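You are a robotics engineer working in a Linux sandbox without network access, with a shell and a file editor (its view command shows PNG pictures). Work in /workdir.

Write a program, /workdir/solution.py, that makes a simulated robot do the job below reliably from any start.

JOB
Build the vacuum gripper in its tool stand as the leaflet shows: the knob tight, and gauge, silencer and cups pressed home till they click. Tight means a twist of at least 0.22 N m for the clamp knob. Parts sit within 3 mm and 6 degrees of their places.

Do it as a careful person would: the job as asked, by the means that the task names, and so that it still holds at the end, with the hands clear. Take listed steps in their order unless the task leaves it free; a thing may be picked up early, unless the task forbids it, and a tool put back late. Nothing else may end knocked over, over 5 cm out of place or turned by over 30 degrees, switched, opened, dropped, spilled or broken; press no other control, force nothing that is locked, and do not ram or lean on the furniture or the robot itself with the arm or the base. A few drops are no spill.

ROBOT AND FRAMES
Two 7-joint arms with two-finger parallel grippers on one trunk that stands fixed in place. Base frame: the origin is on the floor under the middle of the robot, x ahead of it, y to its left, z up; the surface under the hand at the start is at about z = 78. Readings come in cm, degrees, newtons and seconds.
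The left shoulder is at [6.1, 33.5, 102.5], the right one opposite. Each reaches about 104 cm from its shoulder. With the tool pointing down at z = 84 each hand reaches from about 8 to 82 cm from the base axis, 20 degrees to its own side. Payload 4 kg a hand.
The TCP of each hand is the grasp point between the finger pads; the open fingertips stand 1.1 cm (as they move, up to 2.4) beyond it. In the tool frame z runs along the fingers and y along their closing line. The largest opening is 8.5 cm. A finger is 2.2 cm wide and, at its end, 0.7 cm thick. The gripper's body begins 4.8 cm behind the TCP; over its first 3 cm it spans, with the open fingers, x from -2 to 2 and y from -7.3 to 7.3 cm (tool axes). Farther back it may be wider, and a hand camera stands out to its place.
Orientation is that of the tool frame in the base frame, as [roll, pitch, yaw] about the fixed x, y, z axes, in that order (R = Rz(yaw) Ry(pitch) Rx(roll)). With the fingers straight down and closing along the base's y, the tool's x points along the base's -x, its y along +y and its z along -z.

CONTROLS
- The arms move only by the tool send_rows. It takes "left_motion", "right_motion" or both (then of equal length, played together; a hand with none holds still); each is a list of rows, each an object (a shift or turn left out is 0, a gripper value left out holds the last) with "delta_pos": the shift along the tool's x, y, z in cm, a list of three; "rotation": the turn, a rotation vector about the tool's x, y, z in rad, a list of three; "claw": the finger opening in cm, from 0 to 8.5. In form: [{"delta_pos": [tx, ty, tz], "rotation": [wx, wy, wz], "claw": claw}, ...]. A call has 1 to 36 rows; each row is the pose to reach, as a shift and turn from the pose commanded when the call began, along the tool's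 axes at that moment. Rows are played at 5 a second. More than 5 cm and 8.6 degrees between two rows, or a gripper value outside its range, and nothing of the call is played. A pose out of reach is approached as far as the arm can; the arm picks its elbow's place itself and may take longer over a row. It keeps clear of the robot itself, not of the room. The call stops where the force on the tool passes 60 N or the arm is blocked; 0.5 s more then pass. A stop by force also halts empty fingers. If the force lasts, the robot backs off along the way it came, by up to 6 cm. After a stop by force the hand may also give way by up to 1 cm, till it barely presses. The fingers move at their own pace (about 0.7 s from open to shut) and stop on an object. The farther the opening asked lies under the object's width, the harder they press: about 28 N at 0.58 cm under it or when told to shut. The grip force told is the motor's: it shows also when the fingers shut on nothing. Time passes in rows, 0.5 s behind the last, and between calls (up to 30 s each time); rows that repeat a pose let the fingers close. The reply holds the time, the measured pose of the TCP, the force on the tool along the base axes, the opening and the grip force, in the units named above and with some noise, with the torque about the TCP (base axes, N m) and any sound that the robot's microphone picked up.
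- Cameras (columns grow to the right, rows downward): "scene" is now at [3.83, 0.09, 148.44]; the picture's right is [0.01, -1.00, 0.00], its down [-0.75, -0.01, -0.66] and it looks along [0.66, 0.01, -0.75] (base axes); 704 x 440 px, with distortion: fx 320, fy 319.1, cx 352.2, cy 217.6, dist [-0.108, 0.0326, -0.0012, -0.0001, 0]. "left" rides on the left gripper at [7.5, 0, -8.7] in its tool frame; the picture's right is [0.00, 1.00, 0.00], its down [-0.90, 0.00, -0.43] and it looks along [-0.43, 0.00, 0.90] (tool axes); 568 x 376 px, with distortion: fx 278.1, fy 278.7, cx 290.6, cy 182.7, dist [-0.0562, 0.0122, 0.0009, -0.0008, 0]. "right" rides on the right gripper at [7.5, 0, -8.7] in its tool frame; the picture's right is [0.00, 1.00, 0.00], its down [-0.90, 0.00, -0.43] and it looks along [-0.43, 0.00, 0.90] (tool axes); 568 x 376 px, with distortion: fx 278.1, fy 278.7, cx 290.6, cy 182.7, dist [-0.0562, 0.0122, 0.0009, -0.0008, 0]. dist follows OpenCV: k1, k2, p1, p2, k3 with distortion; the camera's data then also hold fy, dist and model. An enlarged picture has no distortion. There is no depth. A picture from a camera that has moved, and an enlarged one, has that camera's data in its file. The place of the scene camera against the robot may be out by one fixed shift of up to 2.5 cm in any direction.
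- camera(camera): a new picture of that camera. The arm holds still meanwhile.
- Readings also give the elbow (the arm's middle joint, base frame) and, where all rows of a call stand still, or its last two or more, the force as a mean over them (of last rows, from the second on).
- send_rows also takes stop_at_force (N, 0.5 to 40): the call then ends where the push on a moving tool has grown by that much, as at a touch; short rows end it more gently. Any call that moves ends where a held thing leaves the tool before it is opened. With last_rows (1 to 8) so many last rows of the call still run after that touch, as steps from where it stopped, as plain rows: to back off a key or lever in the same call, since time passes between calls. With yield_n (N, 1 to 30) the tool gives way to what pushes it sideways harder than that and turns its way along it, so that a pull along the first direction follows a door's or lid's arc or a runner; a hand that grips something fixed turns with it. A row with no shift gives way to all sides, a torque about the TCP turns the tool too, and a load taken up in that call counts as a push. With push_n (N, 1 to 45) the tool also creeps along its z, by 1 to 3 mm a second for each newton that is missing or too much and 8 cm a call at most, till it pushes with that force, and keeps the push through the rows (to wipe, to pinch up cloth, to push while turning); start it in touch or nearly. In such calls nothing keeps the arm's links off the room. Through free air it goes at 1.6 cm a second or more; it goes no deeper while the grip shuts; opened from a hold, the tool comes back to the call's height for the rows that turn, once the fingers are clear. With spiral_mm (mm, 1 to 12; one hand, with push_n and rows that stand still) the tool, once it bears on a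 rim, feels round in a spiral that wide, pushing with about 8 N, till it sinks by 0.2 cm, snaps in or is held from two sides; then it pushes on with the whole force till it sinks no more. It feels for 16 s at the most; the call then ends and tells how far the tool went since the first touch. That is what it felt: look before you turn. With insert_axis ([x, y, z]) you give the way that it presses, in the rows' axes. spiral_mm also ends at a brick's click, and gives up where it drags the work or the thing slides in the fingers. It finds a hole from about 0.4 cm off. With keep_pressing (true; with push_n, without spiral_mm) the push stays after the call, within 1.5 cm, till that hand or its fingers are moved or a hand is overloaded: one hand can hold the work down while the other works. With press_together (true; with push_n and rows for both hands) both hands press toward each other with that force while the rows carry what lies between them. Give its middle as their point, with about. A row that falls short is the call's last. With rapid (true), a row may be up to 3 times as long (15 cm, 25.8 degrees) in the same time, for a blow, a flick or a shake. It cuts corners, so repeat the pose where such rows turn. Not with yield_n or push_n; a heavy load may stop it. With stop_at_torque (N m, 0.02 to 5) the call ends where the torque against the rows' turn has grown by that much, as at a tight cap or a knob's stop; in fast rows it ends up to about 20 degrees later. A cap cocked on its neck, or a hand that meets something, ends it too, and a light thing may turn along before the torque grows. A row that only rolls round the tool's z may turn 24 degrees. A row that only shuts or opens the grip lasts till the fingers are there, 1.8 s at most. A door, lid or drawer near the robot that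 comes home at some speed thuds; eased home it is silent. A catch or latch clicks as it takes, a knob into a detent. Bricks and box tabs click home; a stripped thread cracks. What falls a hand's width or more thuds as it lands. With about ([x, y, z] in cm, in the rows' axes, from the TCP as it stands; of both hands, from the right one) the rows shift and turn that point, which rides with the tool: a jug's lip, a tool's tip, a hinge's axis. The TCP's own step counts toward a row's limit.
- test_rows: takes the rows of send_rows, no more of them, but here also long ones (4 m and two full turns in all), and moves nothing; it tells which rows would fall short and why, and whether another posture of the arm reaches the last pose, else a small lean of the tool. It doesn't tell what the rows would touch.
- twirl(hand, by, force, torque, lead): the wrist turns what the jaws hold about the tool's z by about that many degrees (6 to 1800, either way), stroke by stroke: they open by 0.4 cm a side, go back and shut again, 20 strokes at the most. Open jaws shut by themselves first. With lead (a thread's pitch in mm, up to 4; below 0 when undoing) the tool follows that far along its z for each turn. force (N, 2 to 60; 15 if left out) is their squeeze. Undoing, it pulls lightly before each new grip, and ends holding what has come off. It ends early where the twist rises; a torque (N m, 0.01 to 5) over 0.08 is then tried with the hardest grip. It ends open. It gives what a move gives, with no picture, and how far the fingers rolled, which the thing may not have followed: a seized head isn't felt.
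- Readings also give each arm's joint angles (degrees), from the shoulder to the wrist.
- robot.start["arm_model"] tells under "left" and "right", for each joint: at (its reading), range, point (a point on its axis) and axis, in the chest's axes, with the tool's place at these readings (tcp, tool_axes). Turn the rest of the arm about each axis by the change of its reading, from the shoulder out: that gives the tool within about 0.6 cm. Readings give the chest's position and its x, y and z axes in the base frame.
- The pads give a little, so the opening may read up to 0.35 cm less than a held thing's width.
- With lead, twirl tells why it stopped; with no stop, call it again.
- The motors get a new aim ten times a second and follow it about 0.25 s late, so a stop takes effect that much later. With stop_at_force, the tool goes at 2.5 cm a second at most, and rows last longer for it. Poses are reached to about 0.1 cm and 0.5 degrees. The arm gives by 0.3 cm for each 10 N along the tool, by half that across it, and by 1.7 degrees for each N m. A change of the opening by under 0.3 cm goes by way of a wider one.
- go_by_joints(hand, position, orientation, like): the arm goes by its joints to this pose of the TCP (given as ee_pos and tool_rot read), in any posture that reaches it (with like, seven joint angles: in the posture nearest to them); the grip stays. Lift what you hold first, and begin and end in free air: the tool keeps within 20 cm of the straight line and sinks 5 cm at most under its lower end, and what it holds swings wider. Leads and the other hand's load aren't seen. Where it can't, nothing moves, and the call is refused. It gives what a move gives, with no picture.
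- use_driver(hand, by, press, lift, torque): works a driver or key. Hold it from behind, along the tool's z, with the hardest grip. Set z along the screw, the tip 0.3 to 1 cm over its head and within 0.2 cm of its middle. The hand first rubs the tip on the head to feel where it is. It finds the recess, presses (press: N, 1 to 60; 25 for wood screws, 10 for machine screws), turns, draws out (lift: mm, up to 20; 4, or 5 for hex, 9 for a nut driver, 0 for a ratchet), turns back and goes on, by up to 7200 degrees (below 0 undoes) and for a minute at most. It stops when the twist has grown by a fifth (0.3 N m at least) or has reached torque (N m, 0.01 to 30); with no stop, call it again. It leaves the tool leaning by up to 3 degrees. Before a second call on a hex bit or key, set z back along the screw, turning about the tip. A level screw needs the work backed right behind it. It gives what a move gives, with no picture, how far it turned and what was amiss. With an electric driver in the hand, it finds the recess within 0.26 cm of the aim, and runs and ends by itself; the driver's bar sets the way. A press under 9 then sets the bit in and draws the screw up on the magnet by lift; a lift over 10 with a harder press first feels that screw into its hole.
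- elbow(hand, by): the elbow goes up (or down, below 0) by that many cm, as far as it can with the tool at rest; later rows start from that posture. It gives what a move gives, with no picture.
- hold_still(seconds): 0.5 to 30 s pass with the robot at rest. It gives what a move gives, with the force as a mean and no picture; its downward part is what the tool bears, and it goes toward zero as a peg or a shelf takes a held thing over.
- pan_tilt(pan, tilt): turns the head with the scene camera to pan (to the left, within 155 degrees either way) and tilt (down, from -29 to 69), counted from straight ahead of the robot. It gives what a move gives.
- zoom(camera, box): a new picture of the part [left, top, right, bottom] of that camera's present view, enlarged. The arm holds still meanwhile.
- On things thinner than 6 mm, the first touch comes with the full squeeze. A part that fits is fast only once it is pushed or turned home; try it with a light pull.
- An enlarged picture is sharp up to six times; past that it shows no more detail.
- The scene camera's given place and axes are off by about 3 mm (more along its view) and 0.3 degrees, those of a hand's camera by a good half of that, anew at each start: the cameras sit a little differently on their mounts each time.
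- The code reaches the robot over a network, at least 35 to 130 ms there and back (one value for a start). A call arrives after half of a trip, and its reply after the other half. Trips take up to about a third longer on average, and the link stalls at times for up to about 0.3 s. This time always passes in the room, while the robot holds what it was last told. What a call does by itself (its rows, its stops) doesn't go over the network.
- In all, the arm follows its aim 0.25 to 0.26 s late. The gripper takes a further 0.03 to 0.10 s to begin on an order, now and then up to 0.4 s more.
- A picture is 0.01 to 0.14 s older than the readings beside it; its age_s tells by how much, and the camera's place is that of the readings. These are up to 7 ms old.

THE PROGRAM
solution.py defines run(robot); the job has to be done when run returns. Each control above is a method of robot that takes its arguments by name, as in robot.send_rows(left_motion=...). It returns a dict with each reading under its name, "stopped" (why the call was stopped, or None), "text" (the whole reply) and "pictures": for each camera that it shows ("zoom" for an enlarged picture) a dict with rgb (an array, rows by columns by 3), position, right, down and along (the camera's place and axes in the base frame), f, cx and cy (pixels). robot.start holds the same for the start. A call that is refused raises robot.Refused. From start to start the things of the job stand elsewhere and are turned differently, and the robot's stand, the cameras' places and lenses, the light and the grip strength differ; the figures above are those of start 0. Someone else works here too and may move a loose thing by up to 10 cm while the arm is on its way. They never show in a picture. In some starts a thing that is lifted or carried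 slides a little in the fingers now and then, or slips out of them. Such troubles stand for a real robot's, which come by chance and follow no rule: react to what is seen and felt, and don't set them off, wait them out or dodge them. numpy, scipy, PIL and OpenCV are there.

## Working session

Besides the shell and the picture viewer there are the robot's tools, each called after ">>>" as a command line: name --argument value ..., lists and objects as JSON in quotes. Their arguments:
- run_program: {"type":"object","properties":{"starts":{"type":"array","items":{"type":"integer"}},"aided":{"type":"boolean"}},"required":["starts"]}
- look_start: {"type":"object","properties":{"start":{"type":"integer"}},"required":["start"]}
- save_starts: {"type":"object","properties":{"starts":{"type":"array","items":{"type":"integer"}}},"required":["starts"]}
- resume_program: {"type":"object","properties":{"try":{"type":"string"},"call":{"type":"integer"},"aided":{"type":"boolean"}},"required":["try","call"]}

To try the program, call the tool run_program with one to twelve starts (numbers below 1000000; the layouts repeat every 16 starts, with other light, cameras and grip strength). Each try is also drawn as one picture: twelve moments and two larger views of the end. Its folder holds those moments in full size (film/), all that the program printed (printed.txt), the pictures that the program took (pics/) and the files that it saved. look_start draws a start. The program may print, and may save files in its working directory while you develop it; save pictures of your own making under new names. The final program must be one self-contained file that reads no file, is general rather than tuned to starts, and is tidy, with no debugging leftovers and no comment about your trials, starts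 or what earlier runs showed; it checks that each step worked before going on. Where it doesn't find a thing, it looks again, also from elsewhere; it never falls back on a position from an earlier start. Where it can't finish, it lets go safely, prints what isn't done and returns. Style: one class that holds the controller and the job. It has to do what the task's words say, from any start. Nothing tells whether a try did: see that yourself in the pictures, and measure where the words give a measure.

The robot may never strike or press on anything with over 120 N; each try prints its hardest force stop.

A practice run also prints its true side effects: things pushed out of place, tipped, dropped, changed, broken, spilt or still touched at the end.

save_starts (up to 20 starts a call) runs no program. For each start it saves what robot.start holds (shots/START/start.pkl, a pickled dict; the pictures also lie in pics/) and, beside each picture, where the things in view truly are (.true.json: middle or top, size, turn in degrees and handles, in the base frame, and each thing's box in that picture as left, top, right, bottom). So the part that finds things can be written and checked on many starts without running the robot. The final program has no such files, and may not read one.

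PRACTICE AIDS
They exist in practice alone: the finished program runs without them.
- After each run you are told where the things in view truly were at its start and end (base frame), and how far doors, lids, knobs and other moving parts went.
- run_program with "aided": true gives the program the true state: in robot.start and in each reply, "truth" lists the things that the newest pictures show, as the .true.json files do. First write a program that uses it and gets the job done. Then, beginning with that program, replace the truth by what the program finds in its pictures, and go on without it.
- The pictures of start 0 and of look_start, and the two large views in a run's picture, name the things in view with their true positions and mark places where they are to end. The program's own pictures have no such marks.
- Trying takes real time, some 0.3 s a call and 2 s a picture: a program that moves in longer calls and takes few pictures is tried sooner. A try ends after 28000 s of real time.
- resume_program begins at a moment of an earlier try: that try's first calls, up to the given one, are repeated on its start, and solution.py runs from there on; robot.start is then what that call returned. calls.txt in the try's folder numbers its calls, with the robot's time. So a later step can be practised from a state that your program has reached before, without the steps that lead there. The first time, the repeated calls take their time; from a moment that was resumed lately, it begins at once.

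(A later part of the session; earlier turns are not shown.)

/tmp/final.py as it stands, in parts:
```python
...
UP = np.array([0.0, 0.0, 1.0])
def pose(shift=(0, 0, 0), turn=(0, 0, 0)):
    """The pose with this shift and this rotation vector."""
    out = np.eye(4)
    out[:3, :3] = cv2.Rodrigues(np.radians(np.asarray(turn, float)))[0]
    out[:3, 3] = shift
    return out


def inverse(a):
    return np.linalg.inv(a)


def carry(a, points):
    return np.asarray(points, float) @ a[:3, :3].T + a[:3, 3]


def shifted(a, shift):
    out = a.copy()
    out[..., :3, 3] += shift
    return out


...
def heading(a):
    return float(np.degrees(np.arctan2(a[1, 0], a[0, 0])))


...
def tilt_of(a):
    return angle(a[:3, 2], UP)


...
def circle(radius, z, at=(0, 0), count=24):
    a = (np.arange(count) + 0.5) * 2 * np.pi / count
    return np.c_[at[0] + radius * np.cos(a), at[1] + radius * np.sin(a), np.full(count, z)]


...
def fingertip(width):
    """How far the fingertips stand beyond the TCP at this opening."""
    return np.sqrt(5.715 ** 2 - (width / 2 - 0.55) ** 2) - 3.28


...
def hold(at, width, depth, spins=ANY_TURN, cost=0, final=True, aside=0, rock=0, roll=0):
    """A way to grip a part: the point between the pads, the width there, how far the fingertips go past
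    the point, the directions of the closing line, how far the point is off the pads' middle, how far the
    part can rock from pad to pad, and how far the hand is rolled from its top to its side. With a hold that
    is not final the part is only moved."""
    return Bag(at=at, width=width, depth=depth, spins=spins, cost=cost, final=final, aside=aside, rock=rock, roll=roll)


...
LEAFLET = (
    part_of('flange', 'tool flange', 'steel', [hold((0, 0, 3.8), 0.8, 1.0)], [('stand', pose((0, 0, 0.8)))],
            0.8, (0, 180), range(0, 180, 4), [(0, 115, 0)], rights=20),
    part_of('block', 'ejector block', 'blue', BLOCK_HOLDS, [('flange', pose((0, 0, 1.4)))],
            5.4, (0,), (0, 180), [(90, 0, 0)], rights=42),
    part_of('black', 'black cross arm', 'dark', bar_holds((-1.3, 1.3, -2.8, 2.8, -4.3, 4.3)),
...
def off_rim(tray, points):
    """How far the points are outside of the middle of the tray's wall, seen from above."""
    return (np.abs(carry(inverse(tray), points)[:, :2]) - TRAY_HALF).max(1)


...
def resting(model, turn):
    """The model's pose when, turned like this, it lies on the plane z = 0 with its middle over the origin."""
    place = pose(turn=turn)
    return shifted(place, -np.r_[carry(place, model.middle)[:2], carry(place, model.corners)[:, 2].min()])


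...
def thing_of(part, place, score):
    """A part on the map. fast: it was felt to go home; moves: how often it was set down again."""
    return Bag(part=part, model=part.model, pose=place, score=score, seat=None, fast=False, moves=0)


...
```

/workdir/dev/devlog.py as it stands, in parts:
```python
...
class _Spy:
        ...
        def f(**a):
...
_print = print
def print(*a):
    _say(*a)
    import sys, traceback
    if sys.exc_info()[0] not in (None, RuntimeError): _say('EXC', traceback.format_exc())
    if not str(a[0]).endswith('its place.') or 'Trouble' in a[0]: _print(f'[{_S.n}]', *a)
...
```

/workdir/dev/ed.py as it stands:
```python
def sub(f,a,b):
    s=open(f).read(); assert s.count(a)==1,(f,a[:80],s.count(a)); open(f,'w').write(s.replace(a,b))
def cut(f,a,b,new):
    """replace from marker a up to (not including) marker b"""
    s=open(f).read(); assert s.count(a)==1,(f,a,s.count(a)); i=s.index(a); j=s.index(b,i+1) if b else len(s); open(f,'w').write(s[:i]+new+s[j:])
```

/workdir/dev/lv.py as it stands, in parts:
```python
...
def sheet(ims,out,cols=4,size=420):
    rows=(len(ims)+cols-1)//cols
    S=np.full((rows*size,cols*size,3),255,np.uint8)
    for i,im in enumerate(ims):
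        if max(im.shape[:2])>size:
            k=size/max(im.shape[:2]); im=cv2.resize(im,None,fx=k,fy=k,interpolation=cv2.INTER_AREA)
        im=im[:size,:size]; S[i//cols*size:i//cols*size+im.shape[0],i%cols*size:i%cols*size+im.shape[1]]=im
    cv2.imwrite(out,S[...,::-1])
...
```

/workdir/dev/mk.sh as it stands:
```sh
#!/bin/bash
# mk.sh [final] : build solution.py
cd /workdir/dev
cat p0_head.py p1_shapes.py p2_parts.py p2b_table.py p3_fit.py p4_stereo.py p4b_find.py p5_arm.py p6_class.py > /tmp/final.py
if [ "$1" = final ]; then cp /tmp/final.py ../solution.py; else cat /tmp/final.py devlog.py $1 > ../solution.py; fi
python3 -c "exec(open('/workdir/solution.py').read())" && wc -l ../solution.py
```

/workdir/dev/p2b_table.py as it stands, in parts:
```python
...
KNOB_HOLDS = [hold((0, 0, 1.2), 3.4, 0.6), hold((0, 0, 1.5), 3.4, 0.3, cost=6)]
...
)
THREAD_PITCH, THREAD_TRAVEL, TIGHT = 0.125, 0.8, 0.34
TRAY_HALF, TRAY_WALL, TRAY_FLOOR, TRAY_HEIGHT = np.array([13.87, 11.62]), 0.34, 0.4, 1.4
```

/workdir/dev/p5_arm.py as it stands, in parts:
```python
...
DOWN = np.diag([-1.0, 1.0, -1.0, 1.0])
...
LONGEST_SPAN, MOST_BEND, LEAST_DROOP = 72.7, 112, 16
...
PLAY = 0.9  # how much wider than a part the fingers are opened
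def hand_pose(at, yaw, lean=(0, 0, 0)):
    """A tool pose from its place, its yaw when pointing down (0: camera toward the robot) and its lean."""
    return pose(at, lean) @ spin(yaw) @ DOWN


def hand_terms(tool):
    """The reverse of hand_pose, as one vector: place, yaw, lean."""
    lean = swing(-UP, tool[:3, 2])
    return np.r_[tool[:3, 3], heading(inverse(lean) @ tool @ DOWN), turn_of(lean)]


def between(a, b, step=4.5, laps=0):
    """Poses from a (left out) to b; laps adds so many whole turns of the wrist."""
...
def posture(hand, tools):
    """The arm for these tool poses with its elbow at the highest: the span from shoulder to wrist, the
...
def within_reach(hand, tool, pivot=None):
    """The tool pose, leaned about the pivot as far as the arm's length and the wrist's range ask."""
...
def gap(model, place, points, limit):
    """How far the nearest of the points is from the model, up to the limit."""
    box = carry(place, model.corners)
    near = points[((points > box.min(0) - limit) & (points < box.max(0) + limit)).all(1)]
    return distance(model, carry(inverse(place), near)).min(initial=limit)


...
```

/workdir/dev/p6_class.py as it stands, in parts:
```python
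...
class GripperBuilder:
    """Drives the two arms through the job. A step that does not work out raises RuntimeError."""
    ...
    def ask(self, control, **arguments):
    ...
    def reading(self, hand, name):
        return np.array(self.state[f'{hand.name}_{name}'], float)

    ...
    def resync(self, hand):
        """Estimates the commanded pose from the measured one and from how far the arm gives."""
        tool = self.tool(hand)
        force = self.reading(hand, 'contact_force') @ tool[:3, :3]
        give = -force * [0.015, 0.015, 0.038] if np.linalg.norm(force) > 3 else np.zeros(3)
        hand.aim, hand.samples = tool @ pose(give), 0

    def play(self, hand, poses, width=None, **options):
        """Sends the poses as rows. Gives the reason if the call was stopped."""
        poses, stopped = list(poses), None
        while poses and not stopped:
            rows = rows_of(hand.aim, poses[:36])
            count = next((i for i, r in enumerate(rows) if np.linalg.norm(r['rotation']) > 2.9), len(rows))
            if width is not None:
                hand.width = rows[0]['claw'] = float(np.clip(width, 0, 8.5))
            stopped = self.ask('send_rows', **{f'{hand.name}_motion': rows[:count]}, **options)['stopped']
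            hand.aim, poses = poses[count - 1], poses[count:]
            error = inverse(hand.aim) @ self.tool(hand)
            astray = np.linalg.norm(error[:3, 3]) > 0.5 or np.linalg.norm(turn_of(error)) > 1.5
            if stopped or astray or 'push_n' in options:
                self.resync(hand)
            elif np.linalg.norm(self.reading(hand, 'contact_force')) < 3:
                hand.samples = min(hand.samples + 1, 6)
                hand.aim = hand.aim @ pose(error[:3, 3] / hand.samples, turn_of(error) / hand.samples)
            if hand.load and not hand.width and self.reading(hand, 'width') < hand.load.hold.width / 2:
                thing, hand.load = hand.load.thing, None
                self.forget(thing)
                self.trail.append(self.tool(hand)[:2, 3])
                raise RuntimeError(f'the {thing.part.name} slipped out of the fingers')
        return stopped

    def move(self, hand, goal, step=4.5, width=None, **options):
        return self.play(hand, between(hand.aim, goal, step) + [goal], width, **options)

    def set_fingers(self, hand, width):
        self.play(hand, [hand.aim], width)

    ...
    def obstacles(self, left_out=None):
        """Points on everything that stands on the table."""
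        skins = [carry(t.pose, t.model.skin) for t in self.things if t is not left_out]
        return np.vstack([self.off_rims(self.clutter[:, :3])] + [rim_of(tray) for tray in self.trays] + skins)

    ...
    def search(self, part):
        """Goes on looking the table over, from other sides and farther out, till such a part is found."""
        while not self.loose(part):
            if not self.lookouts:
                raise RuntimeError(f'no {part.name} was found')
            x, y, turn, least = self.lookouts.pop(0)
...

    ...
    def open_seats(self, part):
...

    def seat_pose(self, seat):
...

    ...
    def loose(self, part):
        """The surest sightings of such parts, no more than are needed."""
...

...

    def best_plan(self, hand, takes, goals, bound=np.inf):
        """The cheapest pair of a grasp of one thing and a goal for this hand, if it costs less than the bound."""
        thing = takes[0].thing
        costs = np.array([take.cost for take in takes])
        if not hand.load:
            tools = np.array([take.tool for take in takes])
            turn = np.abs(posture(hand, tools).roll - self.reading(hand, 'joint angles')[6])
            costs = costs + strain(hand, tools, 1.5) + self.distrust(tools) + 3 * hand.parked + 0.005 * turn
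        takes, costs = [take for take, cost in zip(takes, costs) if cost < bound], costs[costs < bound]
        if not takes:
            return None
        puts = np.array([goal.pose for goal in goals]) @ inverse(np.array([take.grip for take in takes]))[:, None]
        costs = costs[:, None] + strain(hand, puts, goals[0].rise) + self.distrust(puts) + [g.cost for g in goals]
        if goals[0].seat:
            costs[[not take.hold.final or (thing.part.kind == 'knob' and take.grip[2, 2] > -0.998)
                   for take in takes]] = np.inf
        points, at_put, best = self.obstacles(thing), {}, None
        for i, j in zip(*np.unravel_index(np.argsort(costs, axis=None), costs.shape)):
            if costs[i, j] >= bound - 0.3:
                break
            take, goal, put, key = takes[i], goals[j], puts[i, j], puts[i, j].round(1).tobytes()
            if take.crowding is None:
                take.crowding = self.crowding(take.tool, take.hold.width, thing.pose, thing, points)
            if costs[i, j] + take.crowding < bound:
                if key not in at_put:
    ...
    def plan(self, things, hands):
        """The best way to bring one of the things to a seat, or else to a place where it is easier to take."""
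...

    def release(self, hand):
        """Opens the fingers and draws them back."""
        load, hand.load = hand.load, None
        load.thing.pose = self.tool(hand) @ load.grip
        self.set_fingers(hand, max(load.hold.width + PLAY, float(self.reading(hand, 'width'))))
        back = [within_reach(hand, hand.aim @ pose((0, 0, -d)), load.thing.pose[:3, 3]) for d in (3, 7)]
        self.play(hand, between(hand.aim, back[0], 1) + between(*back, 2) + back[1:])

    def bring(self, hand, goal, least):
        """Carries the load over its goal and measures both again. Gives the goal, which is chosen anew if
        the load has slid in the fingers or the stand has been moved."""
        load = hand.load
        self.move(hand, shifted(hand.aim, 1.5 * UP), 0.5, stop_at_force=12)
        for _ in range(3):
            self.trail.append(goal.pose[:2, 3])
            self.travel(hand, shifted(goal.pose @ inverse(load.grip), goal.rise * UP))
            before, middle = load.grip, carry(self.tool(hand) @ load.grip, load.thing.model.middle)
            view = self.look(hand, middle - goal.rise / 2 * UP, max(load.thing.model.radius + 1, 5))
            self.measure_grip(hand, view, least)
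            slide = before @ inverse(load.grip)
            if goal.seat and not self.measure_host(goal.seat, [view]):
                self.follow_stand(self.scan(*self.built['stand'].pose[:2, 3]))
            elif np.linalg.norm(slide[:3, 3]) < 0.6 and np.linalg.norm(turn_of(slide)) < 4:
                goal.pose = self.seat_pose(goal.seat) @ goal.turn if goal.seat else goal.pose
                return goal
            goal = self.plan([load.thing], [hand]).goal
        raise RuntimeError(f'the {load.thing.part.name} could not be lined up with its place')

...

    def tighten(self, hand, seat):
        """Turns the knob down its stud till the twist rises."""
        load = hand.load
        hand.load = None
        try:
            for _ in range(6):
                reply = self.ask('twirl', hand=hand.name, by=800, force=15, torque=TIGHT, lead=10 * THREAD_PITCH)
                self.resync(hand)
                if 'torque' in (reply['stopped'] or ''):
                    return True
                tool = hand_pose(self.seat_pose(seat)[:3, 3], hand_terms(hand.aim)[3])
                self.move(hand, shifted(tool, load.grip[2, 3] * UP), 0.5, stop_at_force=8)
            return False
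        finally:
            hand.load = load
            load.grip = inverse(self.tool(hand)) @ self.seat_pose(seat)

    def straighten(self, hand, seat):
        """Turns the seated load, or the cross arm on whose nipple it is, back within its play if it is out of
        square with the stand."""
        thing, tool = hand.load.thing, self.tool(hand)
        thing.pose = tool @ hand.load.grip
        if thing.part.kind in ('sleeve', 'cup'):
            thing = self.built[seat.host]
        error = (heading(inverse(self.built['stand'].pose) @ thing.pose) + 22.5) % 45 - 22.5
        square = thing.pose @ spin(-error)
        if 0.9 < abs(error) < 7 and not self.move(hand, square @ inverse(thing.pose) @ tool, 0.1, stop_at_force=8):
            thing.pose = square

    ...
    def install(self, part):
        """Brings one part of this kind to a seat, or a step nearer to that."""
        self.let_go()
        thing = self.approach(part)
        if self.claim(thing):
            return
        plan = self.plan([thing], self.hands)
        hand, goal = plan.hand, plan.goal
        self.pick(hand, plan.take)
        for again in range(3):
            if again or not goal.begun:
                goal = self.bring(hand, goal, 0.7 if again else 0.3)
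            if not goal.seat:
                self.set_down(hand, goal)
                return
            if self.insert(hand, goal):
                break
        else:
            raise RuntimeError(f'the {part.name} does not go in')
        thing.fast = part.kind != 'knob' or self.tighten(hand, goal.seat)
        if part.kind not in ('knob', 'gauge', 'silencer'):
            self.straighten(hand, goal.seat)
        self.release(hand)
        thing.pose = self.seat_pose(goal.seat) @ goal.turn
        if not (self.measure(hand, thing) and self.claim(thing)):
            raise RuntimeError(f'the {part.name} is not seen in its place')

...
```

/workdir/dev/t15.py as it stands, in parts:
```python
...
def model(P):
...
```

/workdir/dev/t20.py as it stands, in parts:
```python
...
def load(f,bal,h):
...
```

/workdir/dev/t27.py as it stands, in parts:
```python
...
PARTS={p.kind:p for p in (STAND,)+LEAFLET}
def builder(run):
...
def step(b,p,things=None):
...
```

View /tmp/s.png

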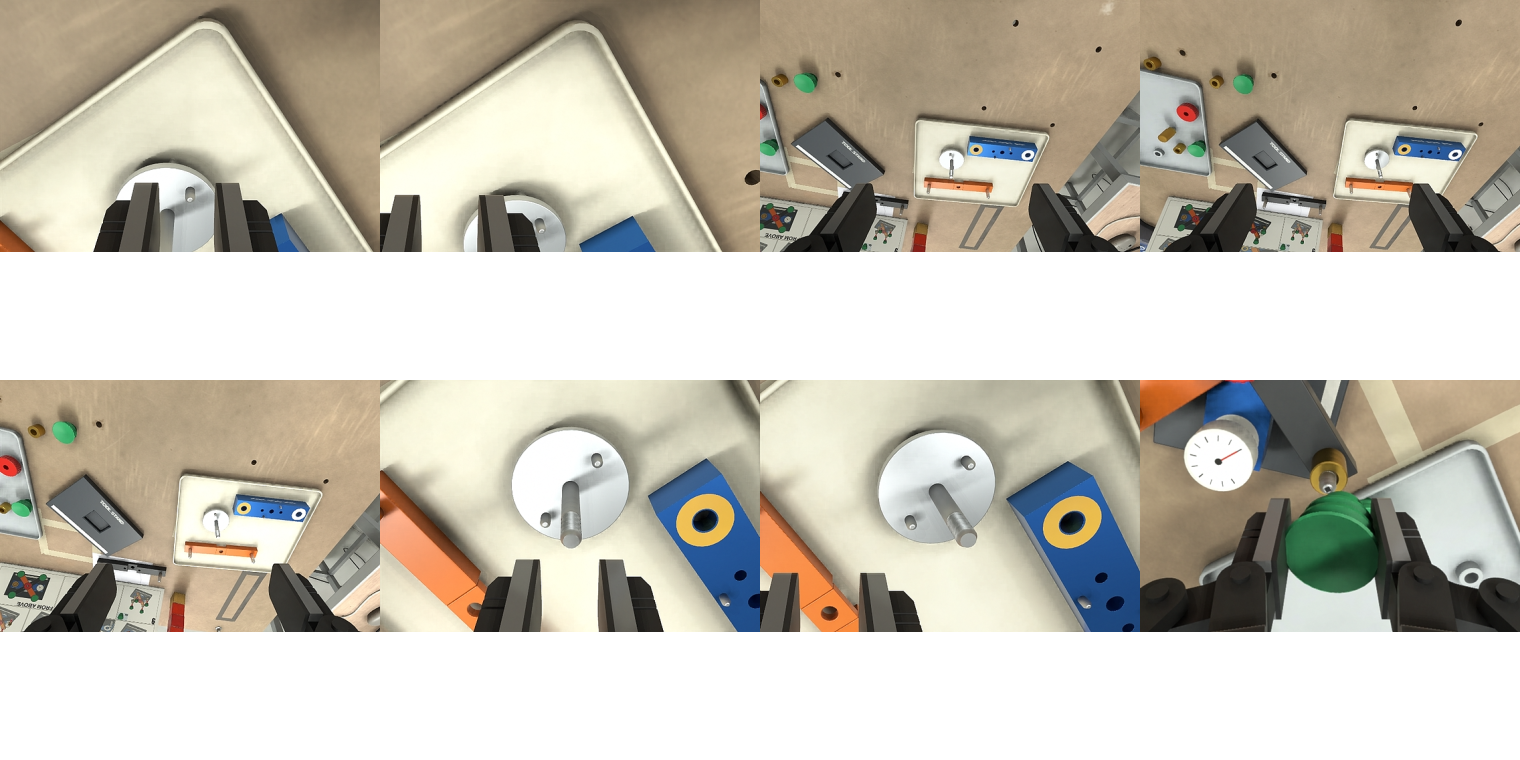

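```bash
cd /workdir; ls shots | head -30 | tr '\n' ' '; python3 - <<'E'
import json,glob,numpy as np
from collections import defaultdict
R=defaultdict(list)
for s in range(16):
    fs=glob.glob(f'shots/{s}/**/*scene*.true.json',recursive=True)
    if not fs: continue
    d=json.load(open(fs[0]))
    L=d if isinstance(d,list) else d.get('things',d)
    if s==0: print(str(L)[:600])
    for t in L:
        R[t['name']].append([*(t.get('middle') or t.get('top'))[:2],t.get('turn',t.get('turn_deg',0)) or 0,s])
for k,v in R.items():
    v=np.array(v); print(k,len(v),v[:,:2].min(0),v[:,:2].max(0))
print(np.array(R['tool stand']).round())
E
```

```text
0 1 10 11 12 13 14 15 2 3 4 5 6 7 8 9 [{'name': 'tool stand', 'centre': [67.0, -2.2, 78.8], 'size': [17.0, 11.0, 1.6], 'yaw': -86.0, 'tilt': 0, 'foot_top_z': [78.0, 79.6], 'box': [332, 201, 391, 234]}, {'name': 'tool flange', 'centre': [77.9, 8.4, 81.4], 'size': [5.6, 5.6, 6.8], 'yaw': -88.0, 'tilt': 0, 'foot_top_z': [78.0, 84.8], 'box': [318, 176, 336, 197]}, {'name': 'ejector block', 'centre': [58.8, 31.1, 79.9], 'size': [14.4, 3.4, 3.1], 'yaw': -90.0, 'tilt': 0, 'foot_top_z': [78.4, 81.5], 'box': [215, 228, 270, 243]}, {'name': 'black cross arm', 'centre': [55.5, 10.1, 80.1], 'size': [17.0, 2.2, 4.2], 'yaw': -4.0, 'tilt': 0, 'fTraceback (most recent call last):
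  File "<stdin>", line 11, in <module>
TypeError: 'NoneType' object is not subscriptable
```

```bash
cd /workdir; python3 - <<'E'
import json,glob,numpy as np
from collections import defaultdict
np.set_printoptions(suppress=True,linewidth=200)
R=defaultdict(list)
for s in range(16):
    fs=glob.glob(f'shots/{s}/**/*scene*.true.json',recursive=True)
    L=json.load(open(fs[0])); L=L if isinstance(L,list) else L['things']
    for t in L: R[t['name']].append([*t['centre'][:2],t['yaw'],t['tilt'],s])
for k,v in R.items():
    v=np.array(v); print(k,len(v),v[:,:2].min(0),v[:,:2].max(0),'tilts',v[v[:,3]>3][:,3:].tolist())
print(np.array(R['tool stand']).round()[:,:3].tolist())
E
ls dev/cache
```

```text
tool stand 16 [56.3 -3. ] [69.7 10.9] tilts []
tool flange 16 [47.4 -4.6] [84.1 31.1] tilts [[6.0, 9.0]]
ejector block 16 [46.8 22.7] [58.8 44.8] tilts []
black cross arm 16 [44.3 -4. ] [83.  40.1] tilts []
orange cross arm 16 [57.6 13.9] [77.3 40.3] tilts []
spacer sleeve 64 [ 42.4 -43.2] [79.8 22.3] tilts []
clamp knob 16 [ 41.3 -22.5] [81.7  7.5] tilts []
vacuum gauge 16 [ 47.  -41.8] [ 75.7 -18.2] tilts [[65.0, 13.0]]
bronze silencer 16 [ 46.  -37.1] [80.7 -0.7] tilts [[91.0, 9.0]]
suction cup 64 [ 41.7 -46.4] [79.8 16.1] tilts [[9.0, 0.0], [9.0, 1.0], [9.0, 2.0], [9.0, 5.0], [9.0, 15.0]]
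[[67.0, -2.0, -86.0], [57.0, -2.0, -94.0], [66.0, 8.0, -90.0], [64.0, -3.0, -99.0], [66.0, -3.0, 9.0], [61.0, -2.0, -91.0], [63.0, 3.0, -89.0], [65.0, -2.0, -103.0], [59.0, 2.0, 25.0], [70.0, 10.0, 88.0], [69.0, 6.0, 98.0], [56.0, 7.0, 74.0], [68.0, 10.0, 87.0], [62.0, 6.0, -92.0], [59.0, 11.0, 46.0], [62.0, -0.0, -92.0]]
018_start101.pkl
018_start105.pkl
018_start110.pkl
018_start97.pkl
019_start124.pkl
020_start128.pkl
020_start130.pkl
020_start131.pkl
020_start132.pkl
021_start134.pkl
021_start135.pkl
021_start138.pkl
022_start150.pkl
022_start151.pkl
022_start152.pkl
022_start154.pkl
023_start153.pkl
023_start155.pkl
023_start157.pkl
023_start158.pkl
closeups.pk
state179.pk
```

```bash
cd /workdir/dev; cat > t61.py <<'E'
"""planner stress: cached clutter, stand turned anew, parts strewn anew"""
from t27 import *
RUNS=[f[6:-4] for f in sorted(glob.glob('cache/*.pkl'))]
def strew(seed):
    r=np.random.default_rng(seed); b=builder(RUNS[seed%len(RUNS)]); st=b.built['stand']
    have=[t for t in b.things if not t.seat]; keep=[]
    for p in LEAFLET:
        own=[t for t in have if t.part is p][:len(p.seats)]
        keep+=[t for t in own if t.pose[2,3]>b.floor+0.25 and r.random()<0.75]
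    b.things=[st]+keep
    def free(t,g):
        pts=b.obstacles(t); pts=pts[pts[:,2]>b.floor+0.6]
        return gap(t.model,t.pose,pts,g)>=g and all((off_rim(y,carry(t.pose,t.model.corners))>0.5).all() for y in b.trays)
    old=st.pose
    for i in range(200):
        st.pose=pose((*(old[:2,3]+r.uniform(-2,2,2)),b.floor),(0,0,r.uniform(-180,180)))
        if free(st,0.8): break
    else: st.pose=old
    for p in LEAFLET:
        for k in range(len(p.seats)-sum(t.part is p for t in keep)):
            for i in range(3000):
                at=(r.uniform(41,85),r.uniform(-22,32)); turn=(0,0,0)
                if p.kind in('gauge','silencer') and r.random()<0.15: turn=p.rests[1]
                t=thing_of(p,pose((*at,b.floor),(0,0,r.uniform(-180,180)))@resting(p.model,turn),1.6)
                if np.linalg.norm(at-st.pose[:2,3])<30 and free(t,2.0): b.things.append(t); break
            else: return None
    return b
def one(seed):
    b=strew(seed)
    if not b: return seed,['no room']
    st=b.built['stand'].pose; out=[f"st({st[0,3]:.0f},{st[1,3]:.0f},{heading(st):.0f})"]; t0=time.time()
    for p in LEAFLET:
        while b.open_seats(p):
            L=[(t,t.pose.copy()) for t in b.loose(p)]
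            try:
                s=step(b,p); t,q=next((t,q) for t,q in L if not np.allclose(t.pose,q))
                c=float(re.search(r'\d+',s)[0])
                if c>30: out.append(s+f"@({q[0,3]:.0f},{q[1,3]:.0f},y{heading(q):.0f},t{tilt_of(q):.0f})")
                if t.moves>4: raise RuntimeError
            except RuntimeError as e:
                out.append(f'FAIL {p.kind} '+' '.join(f"({q[0,3]:.0f},{q[1,3]:.0f},y{heading(q):.0f},t{tilt_of(q):.0f})" for t,q in L)); return seed,out
    return seed,out+[f'ok {time.time()-t0:.0f}s']
if __name__=='__main__':
    from multiprocessing import Pool
    with Pool(2) as p:
        for n,o in p.imap_unordered(one,range(int(sys.argv[1]),int(sys.argv[2]))): print(n,*o,flush=True)
E
python3 t61.py 0 40 > /tmp/t61.txt 2>&1; cat /tmp/t61.txt
```

```text
Still running in the background as job /tmp/bash_jobs.1000/1f88e7e68196 (pid 10758).
```

```bash
cat /tmp/t61.txt
```

```text
1 st(69,10,-132) ok 36s
0 st(62,-2,42) ok 36s
2 st(59,11,46) ok 81s
3 st(55,-1,-139) sleR122/40h3@(83,9,y-118,t0) ok 86s
5 st(68,-1,-112) ok 49s
4 st(70,11,-146) ok 67s
6 st(67,7,65) ok 32s
7 st(65,-1,105) ok 42s
8 st(65,-3,-93) ok 59s
9 st(63,3,-84) silL54/35*@(49,-4,y-163,t90) ok 42s
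10 st(67,-0,-58) knoL32/25*@(78,2,y-90,t0) ok 33s
11 st(70,6,-130) ok 51s
12 st(64,1,15) ok 36s
13 no room
14 st(57,2,85) ok 77s
15 st(68,6,-118) ok 43s
16 st(71,10,95) ok 38s
17 st(58,8,-167) ok 55s
18 st(60,5,85) ok 48s
20 st(63,-2,-138) ok 30s
19 st(59,11,41) sleL63/20h1@(85,16,y-114,t0) ok 70s
21 st(72,10,-109) ok 41s
23 st(56,-3,-157) FAIL black (85,-5,y102,t0)
22 st(59,11,46) sleR79/40h3@(83,2,y82,t0) ok 83s
24 st(69,10,41) ok 50s
```

```bash
cd /workdir/dev; sed -i 's/t,q=next((t,q) for t,q in L if not np.allclose(t.pose,q))/t,q=next(((t,q) for t,q in L if not np.allclose(t.pose,q)),L[0])/' t61.py; cat > t62.py <<'E'
from t61 import *
ims=[]
for seed in map(int,sys.argv[1:]):
    b=strew(seed); im=np.full((560,560,3),255,np.uint8)
    P=lambda p:(int(280-p[1]*5.5),int(560-(p[0]-15)*5.5))
    for p in b.obstacles():
        h=np.clip((p[2]-b.floor)/20,0,1); cv2.circle(im,P(p),1,(int(255*h),int(160*(1-h)),int(255*(1-h))),-1)
    for t in b.things: cv2.putText(im,t.part.kind[:3],P(t.pose[:3,3]),0,0.4,(0,0,0))
    cv2.putText(im,str(seed),(5,20),0,0.7,(0,0,0)); ims.append(im)
sheet(ims,'/tmp/s.png',3,560)
E
python3 t62.py 3 23 22; (python3 t61.py 25 60 > /tmp/t61.txt 2>&1 &)
```

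```text
(no output)
```

View /tmp/s.png

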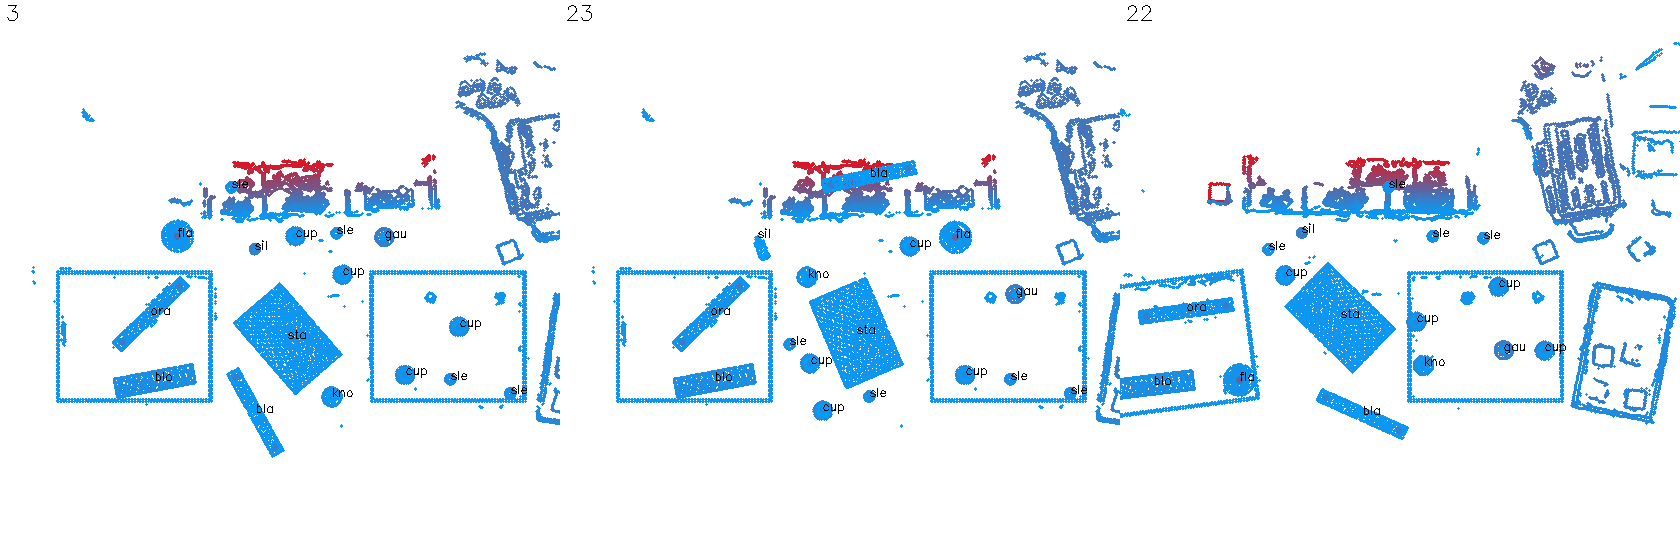

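```bash
sleep 570; cat /tmp/t61.txt
```

```text
25 st(69,-1,68) knoL35/0*@(42,-0,y180,t0) knoL50/0*@(37,0,y-80,t0) knoL65/0*@(48,0,y80,t0) knoL80/0*@(48,0,y-60,t0) FAIL knob (48,0,y-60,t0)
26 st(66,10,-93) ok 27s
27 st(66,-1,-71) oraL33/0*h4@(62,27,y90,t0) ok 72s
28 st(68,-4,-116) knoR32/25*@(84,-2,y-31,t0) ok 62s
29 st(65,4,47) ok 42s
30 st(65,-3,52) oraL32/0*h4@(58,24,y87,t0) ok 54s
31 st(70,6,45) ok 42s
32 st(65,3,119) ok 44s
33 st(66,-0,-84) ok 43s
35 st(67,5,29) ok 38s
34 st(59,1,80) ok 72s
36 st(70,9,94) ok 38s
37 st(56,7,47) ok 52s
38 st(61,7,8) silL54/35*@(50,-7,y-172,t90) ok 42s
40 st(63,-2,39) ok 23s
39 st(60,10,-97) ok 80s
41 st(71,11,-98) gauR32/20*@(83,-10,y19,t0) ok 38s
43 st(56,-3,-179) silL70/0*@(70,9,y56,t90) silL32/50@(31,-1,y20,t90) sleR132/40h3@(84,0,y-37,t0) ok 79s
42 st(59,11,46) sleR89/35h2@(83,-3,y-147,t0) sleL121/40@(85,4,y-8,t0) ok 88s
44 st(69,10,43) ok 45s
45 st(67,-1,-91) ok 41s
```

```bash
for i in $(seq 56); do pgrep -f t61.py >/dev/null || break; sleep 10; done; tail -n +18 /tmp/t61.txt
```

```text
43 st(56,-3,-179) silL70/0*@(70,9,y56,t90) silL32/50@(31,-1,y20,t90) sleR132/40h3@(84,0,y-37,t0) ok 79s
42 st(59,11,46) sleR89/35h2@(83,-3,y-147,t0) sleL121/40@(85,4,y-8,t0) ok 88s
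44 st(69,10,43) ok 45s
45 st(67,-1,-91) ok 41s
46 st(66,7,-89) ok 37s
47 st(65,-2,71) ok 42s
48 st(68,-4,-142) ok 25s
49 st(64,4,-92) ok 27s
51 st(71,6,174) knoL35/0*@(33,-0,y100,t0) knoL50/0*@(37,0,y-20,t0) knoL65/0*@(37,0,y0,t0) knoL80/0*@(33,0,y0,t0) FAIL knob (33,0,y0,t0)
50 st(64,0,-37) oraL31/0*h4@(58,24,y87,t0) ok 41s
52 st(64,1,-1) ok 29s
54 st(60,0,-118) ok 27s
53 st(65,-1,-114) ok 31s
56 st(70,8,8) ok 30s
55 st(69,6,37) blaL37/15*h6@(83,19,y78,t0) ok 47s
57 st(55,7,162) ok 49s
58 st(60,7,-147) ok 39s
59 st(60,9,2) blaL135/20*h7@(85,8,y91,t0) ok 48s
```

```bash
cd /workdir/dev; cat > e16.py <<'E'
from ed import *
sub('p6_class.py',"""            costs[[not take.hold.final or (thing.part.kind == 'knob' and take.grip[2, 2] > -0.998)
                   for take in takes]] = np.inf
""","""            most = 4.6 + 1.2 * self.least_lean(goals[0].pose[:3, 3]) if thing.part.kind == 'knob' else 180
            costs[[not take.hold.final or tilt_of(DOWN @ take.grip) > most for take in takes]] = np.inf
""")
sub('p6_class.py','''    def best_plan(self, hand, takes, goals, bound=np.inf):
        """The cheapest pair of a grasp of one thing and a goal for this hand, if it costs less than the bound."""
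''','''    def least_lean(self, at):
        """How far the nearer hand has to lean to get a small part over this point."""
        return min(tilt_of(within_reach(hand, hand_pose(at + 6.3 * UP, 0), at) @ DOWN) for hand in self.hands)

    def best_plan(self, hand, takes, goals, bound=np.inf):
        """The cheapest pair of a grasp of one thing and a goal for this hand, if it costs less than the bound.
        The knob is turned by the wrist, so it has to go on as straight in the hand as the reach allows."""
''')
sub('p6_class.py',"""        load = hand.load
        hand.load = None
        try:
""","""        load, hand.load = hand.load, None
        centre, depth = carry(self.seat_pose(seat), load.hold.at), carry(load.grip, load.hold.at)[2]
        try:
""")
sub('p6_class.py',"""                tool = hand_pose(self.seat_pose(seat)[:3, 3], hand_terms(hand.aim)[3])
                self.move(hand, shifted(tool, load.grip[2, 3] * UP), 0.5, stop_at_force=8)
""","""                tool = hand_pose(centre + depth * UP, hand_terms(hand.aim)[3])
                self.move(hand, within_reach(hand, tool, centre), 0.5, stop_at_force=8)
""")
E
python3 e16.py; ./mk.sh; awk 'length>120' p*.py; cat > t63.py <<'E'
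from t27 import *
b=builder('022_start151'); st=b.built['stand']; p=PARTS['knob']; b.clutter=b.clutter[:0]; b.trays=[]
for x,y in ((66,0),(67,0),(67.5,0),(68,0),(69,0),(70,0),(70.5,0),(71,0),(72,0),(73,1),(74,0),(76,0),(71,6)):
    st.pose=pose((x,y,b.floor),(0,0,-80)); s=st.pose; b.things=[st]; b.built={'stand':st}
    for k,z,a in(('black',4.6,45),('orange',4.6,135),('flange',.8,0),('block',2.2,0)): b.built[k]=thing_of(PARTS[k],s@pose((0,0,z),(0,0,a)),9); b.built[k].seat=True; b.things.append(b.built[k])
    t=thing_of(p,pose((50,-5,b.floor)),1.5); b.things.append(t)
    o=b.plan([t],b.hands); put=o.goal.pose@inverse(o.take.grip)
    print(x,y,'least',round(b.least_lean(carry(s,(0,0,6))),1),o.hand.name,f"c{o.cost:.0f}",'seat' if o.goal.seat else 'TABLE',round(tilt_of(put@DOWN),1),'span',posture(o.hand,put).span.round(1))
E
python3 t63.py; cat stop_after_survey.py; grep -h "twirl" ../runs/031_start204/dev.txt | cut -c1-250
```

```text
1936 ../solution.py
66 0 least 0.0 left c4 seat 0.0 span 70.4
67 0 least 0.0 left c5 seat 0.0 span 71.3
67.5 0 least 0.0 left c5 seat 0.0 span 71.7
68 0 least 0.5 left c5 seat 5.0 span 69.3
69 0 least 2.0 left c5 seat 5.0 span 70.2
70 0 least 3.5 left c6 seat 5.0 span 71.0
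70.5 0 least 4.0 left c6 seat 5.0 span 71.5
71 0 least 4.5 left c6 seat 10.0 span 69.1
72 0 least 6.0 left c7 seat 10.0 span 70.0
73 1 least 6.5 left c7 seat 10.0 span 70.4
74 0 least 8.5 left c8 seat 10.0 span 71.7
76 0 least 11.5 left c9 seat 15.0 span 70.6
71 6 least 0.5 left c5 seat 5.0 span 69.4
def _b(self): self.survey()
GripperBuilder.build=_b
[207 381s] twirl {'hand': 'left', 'by': 800, 'force': 15, 'torque': 0.34, 'lead': 1.25} ->  {'fingers rolled': 800.0, 'strokes': 6}
[209 445s] twirl {'hand': 'left', 'by': 800, 'force': 15, 'torque': 0.34, 'lead': 1.25} ->  {'fingers rolled': 800.0, 'strokes': 6}
[211 508s] twirl {'hand': 'left', 'by': 800, 'force': 15, 'torque': 0.34, 'lead': 1.25} -> the twist at the wrist rose to the torque asked for {'fingers rolled': 592.0, 'strokes': 6}
```

```bash
cd /workdir/dev; cat > e17.py <<'E'
from ed import *
sub('p6_class.py',"""            most = 4.6 + 1.2 * self.least_lean(goals[0].pose[:3, 3]) if thing.part.kind == 'knob' else 180
            costs[[not take.hold.final or tilt_of(DOWN @ take.grip) > most for take in takes]] = np.inf
""","""            costs[[not take.hold.final for take in takes]] = np.inf
""")
cut('p6_class.py','    def least_lean(self, at):','        thing = takes[0].thing\n','''    def best_plan(self, hand, takes, goals, bound=np.inf):
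        """The cheapest pair of a grasp of one thing and a goal for this hand, if it costs less than the bound."""
''')
cut('p6_class.py','    def release(self, hand):','    def bring(','''    def release(self, hand):
        load, hand.load = hand.load, None
        load.thing.pose = self.tool(hand) @ load.grip
        self.set_fingers(hand, max(load.hold.width + PLAY, float(self.reading(hand, 'width'))))
        self.draw_back(hand, load.thing)

    def draw_back(self, hand, thing):
        back = [within_reach(hand, hand.aim @ pose((0, 0, -d)), thing.pose[:3, 3]) for d in (3, 7)]
        self.play(hand, between(hand.aim, back[0], 1) + between(*back, 2) + back[1:])

''')
cut('p6_class.py','    def tighten(self, hand, seat):','    def straighten(','''    def tighten(self, hand, knob):
        """Takes the knob anew, as straight from above as the arm's reach allows, and turns it down its stud.
        Tells whether the twist rose to that of a tight knob."""
        way = KNOB_HOLDS[0]
        centre = carry(knob.pose, way.at)
        for _ in range(6):
            tool = hand_pose(centre + (fingertip(way.width) - way.depth) * UP, hand_terms(hand.aim)[3])
            self.move(hand, within_reach(hand, tool, centre), 0.6, stop_at_force=8)
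            stopped = self.ask('twirl', hand=hand.name, by=800, force=15, torque=TIGHT, lead=THREAD_LEAD)['stopped']
            self.resync(hand)
            tight = 'torque' in (stopped or '')
            if tight:
                break
        self.set_fingers(hand, way.width + PLAY)
        self.draw_back(hand, knob)
        return tight

''')
sub('p6_class.py',"""        thing.fast = part.kind != 'knob' or self.tighten(hand, goal.seat)
        if part.kind not in ('knob', 'gauge', 'silencer'):
            self.straighten(hand, goal.seat)
        self.release(hand)
        thing.pose = self.seat_pose(goal.seat) @ goal.turn
""","""        thing.fast = part.kind != 'knob'
        if part.kind not in ('knob', 'gauge', 'silencer'):
            self.straighten(hand, goal.seat)
        self.release(hand)
        thing.pose = self.seat_pose(goal.seat) @ goal.turn
        thing.fast = thing.fast or self.tighten(hand, thing)
""")
sub('p2b_table.py',"THREAD_PITCH, THREAD_TRAVEL, TIGHT = 0.125, 0.8, 0.34\n","THREAD_LEAD, THREAD_TRAVEL, TIGHT = 1.25, 0.8, 0.34  # mm a turn, cm, N m\n")
E
python3 e17.py; cat > lean_knob.py <<'E'

# dev only: shorten the reach for the knob's twirl so that the hand has to lean, stop after the knob
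_tighten = GripperBuilder.tighten
def _t(self, hand, knob):
    global LONGEST_SPAN
    keep = LONGEST_SPAN
    tool = hand_pose(carry(knob.pose, (0, 0, 2.87)), 0)
    want = (0, 4, 8)[int(abs(self.built['stand'].pose[0, 3]) > 60) + int(self.built['stand'].pose[0, 3] > 66)]
    if want: LONGEST_SPAN = min(keep, float(posture(hand, tool).span) - 0.53 * want)
    _print('lean wanted', want, 'got', round(tilt_of(within_reach(hand, tool, carry(knob.pose, (0, 0, 1.2))) @ DOWN), 1))
    try: return _tighten(self, hand, knob)
    finally: LONGEST_SPAN = keep
GripperBuilder.tighten = _t
_install = GripperBuilder.install
def _i(self, part):
    if part.kind == 'gauge': raise SystemExit
    return _install(self, part)
GripperBuilder.install = _i
_run = GripperBuilder.run
def _r(self):
    try: _run(self)
    except SystemExit: _print('stopped after the knob')
GripperBuilder.run = _r
E
./mk.sh lean_knob.py; awk 'length>120' p*.py; sed -i '/least/s/.least.,round(b.least_lean(carry(s,(0,0,6))),1),//' t63.py; python3 t63.py
```

```text
1956 ../solution.py
66 0 left c4 seat 0.0 span 70.4
67 0 left c4 seat 5.0 span 68.7
67.5 0 left c4 seat 5.0 span 68.9
68 0 left c5 seat 5.0 span 69.3
69 0 left c5 seat 5.0 span 70.2
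70 0 left c6 seat 5.0 span 71.0
70.5 0 left c6 seat 10.0 span 68.7
71 0 left c6 seat 10.0 span 69.1
72 0 left c7 seat 10.0 span 70.0
73 1 left c7 seat 10.0 span 70.4
74 0 left c8 seat 10.0 span 71.7
76 0 left c9 seat 15.0 span 70.6
71 6 left c5 seat 5.0 span 69.4
```

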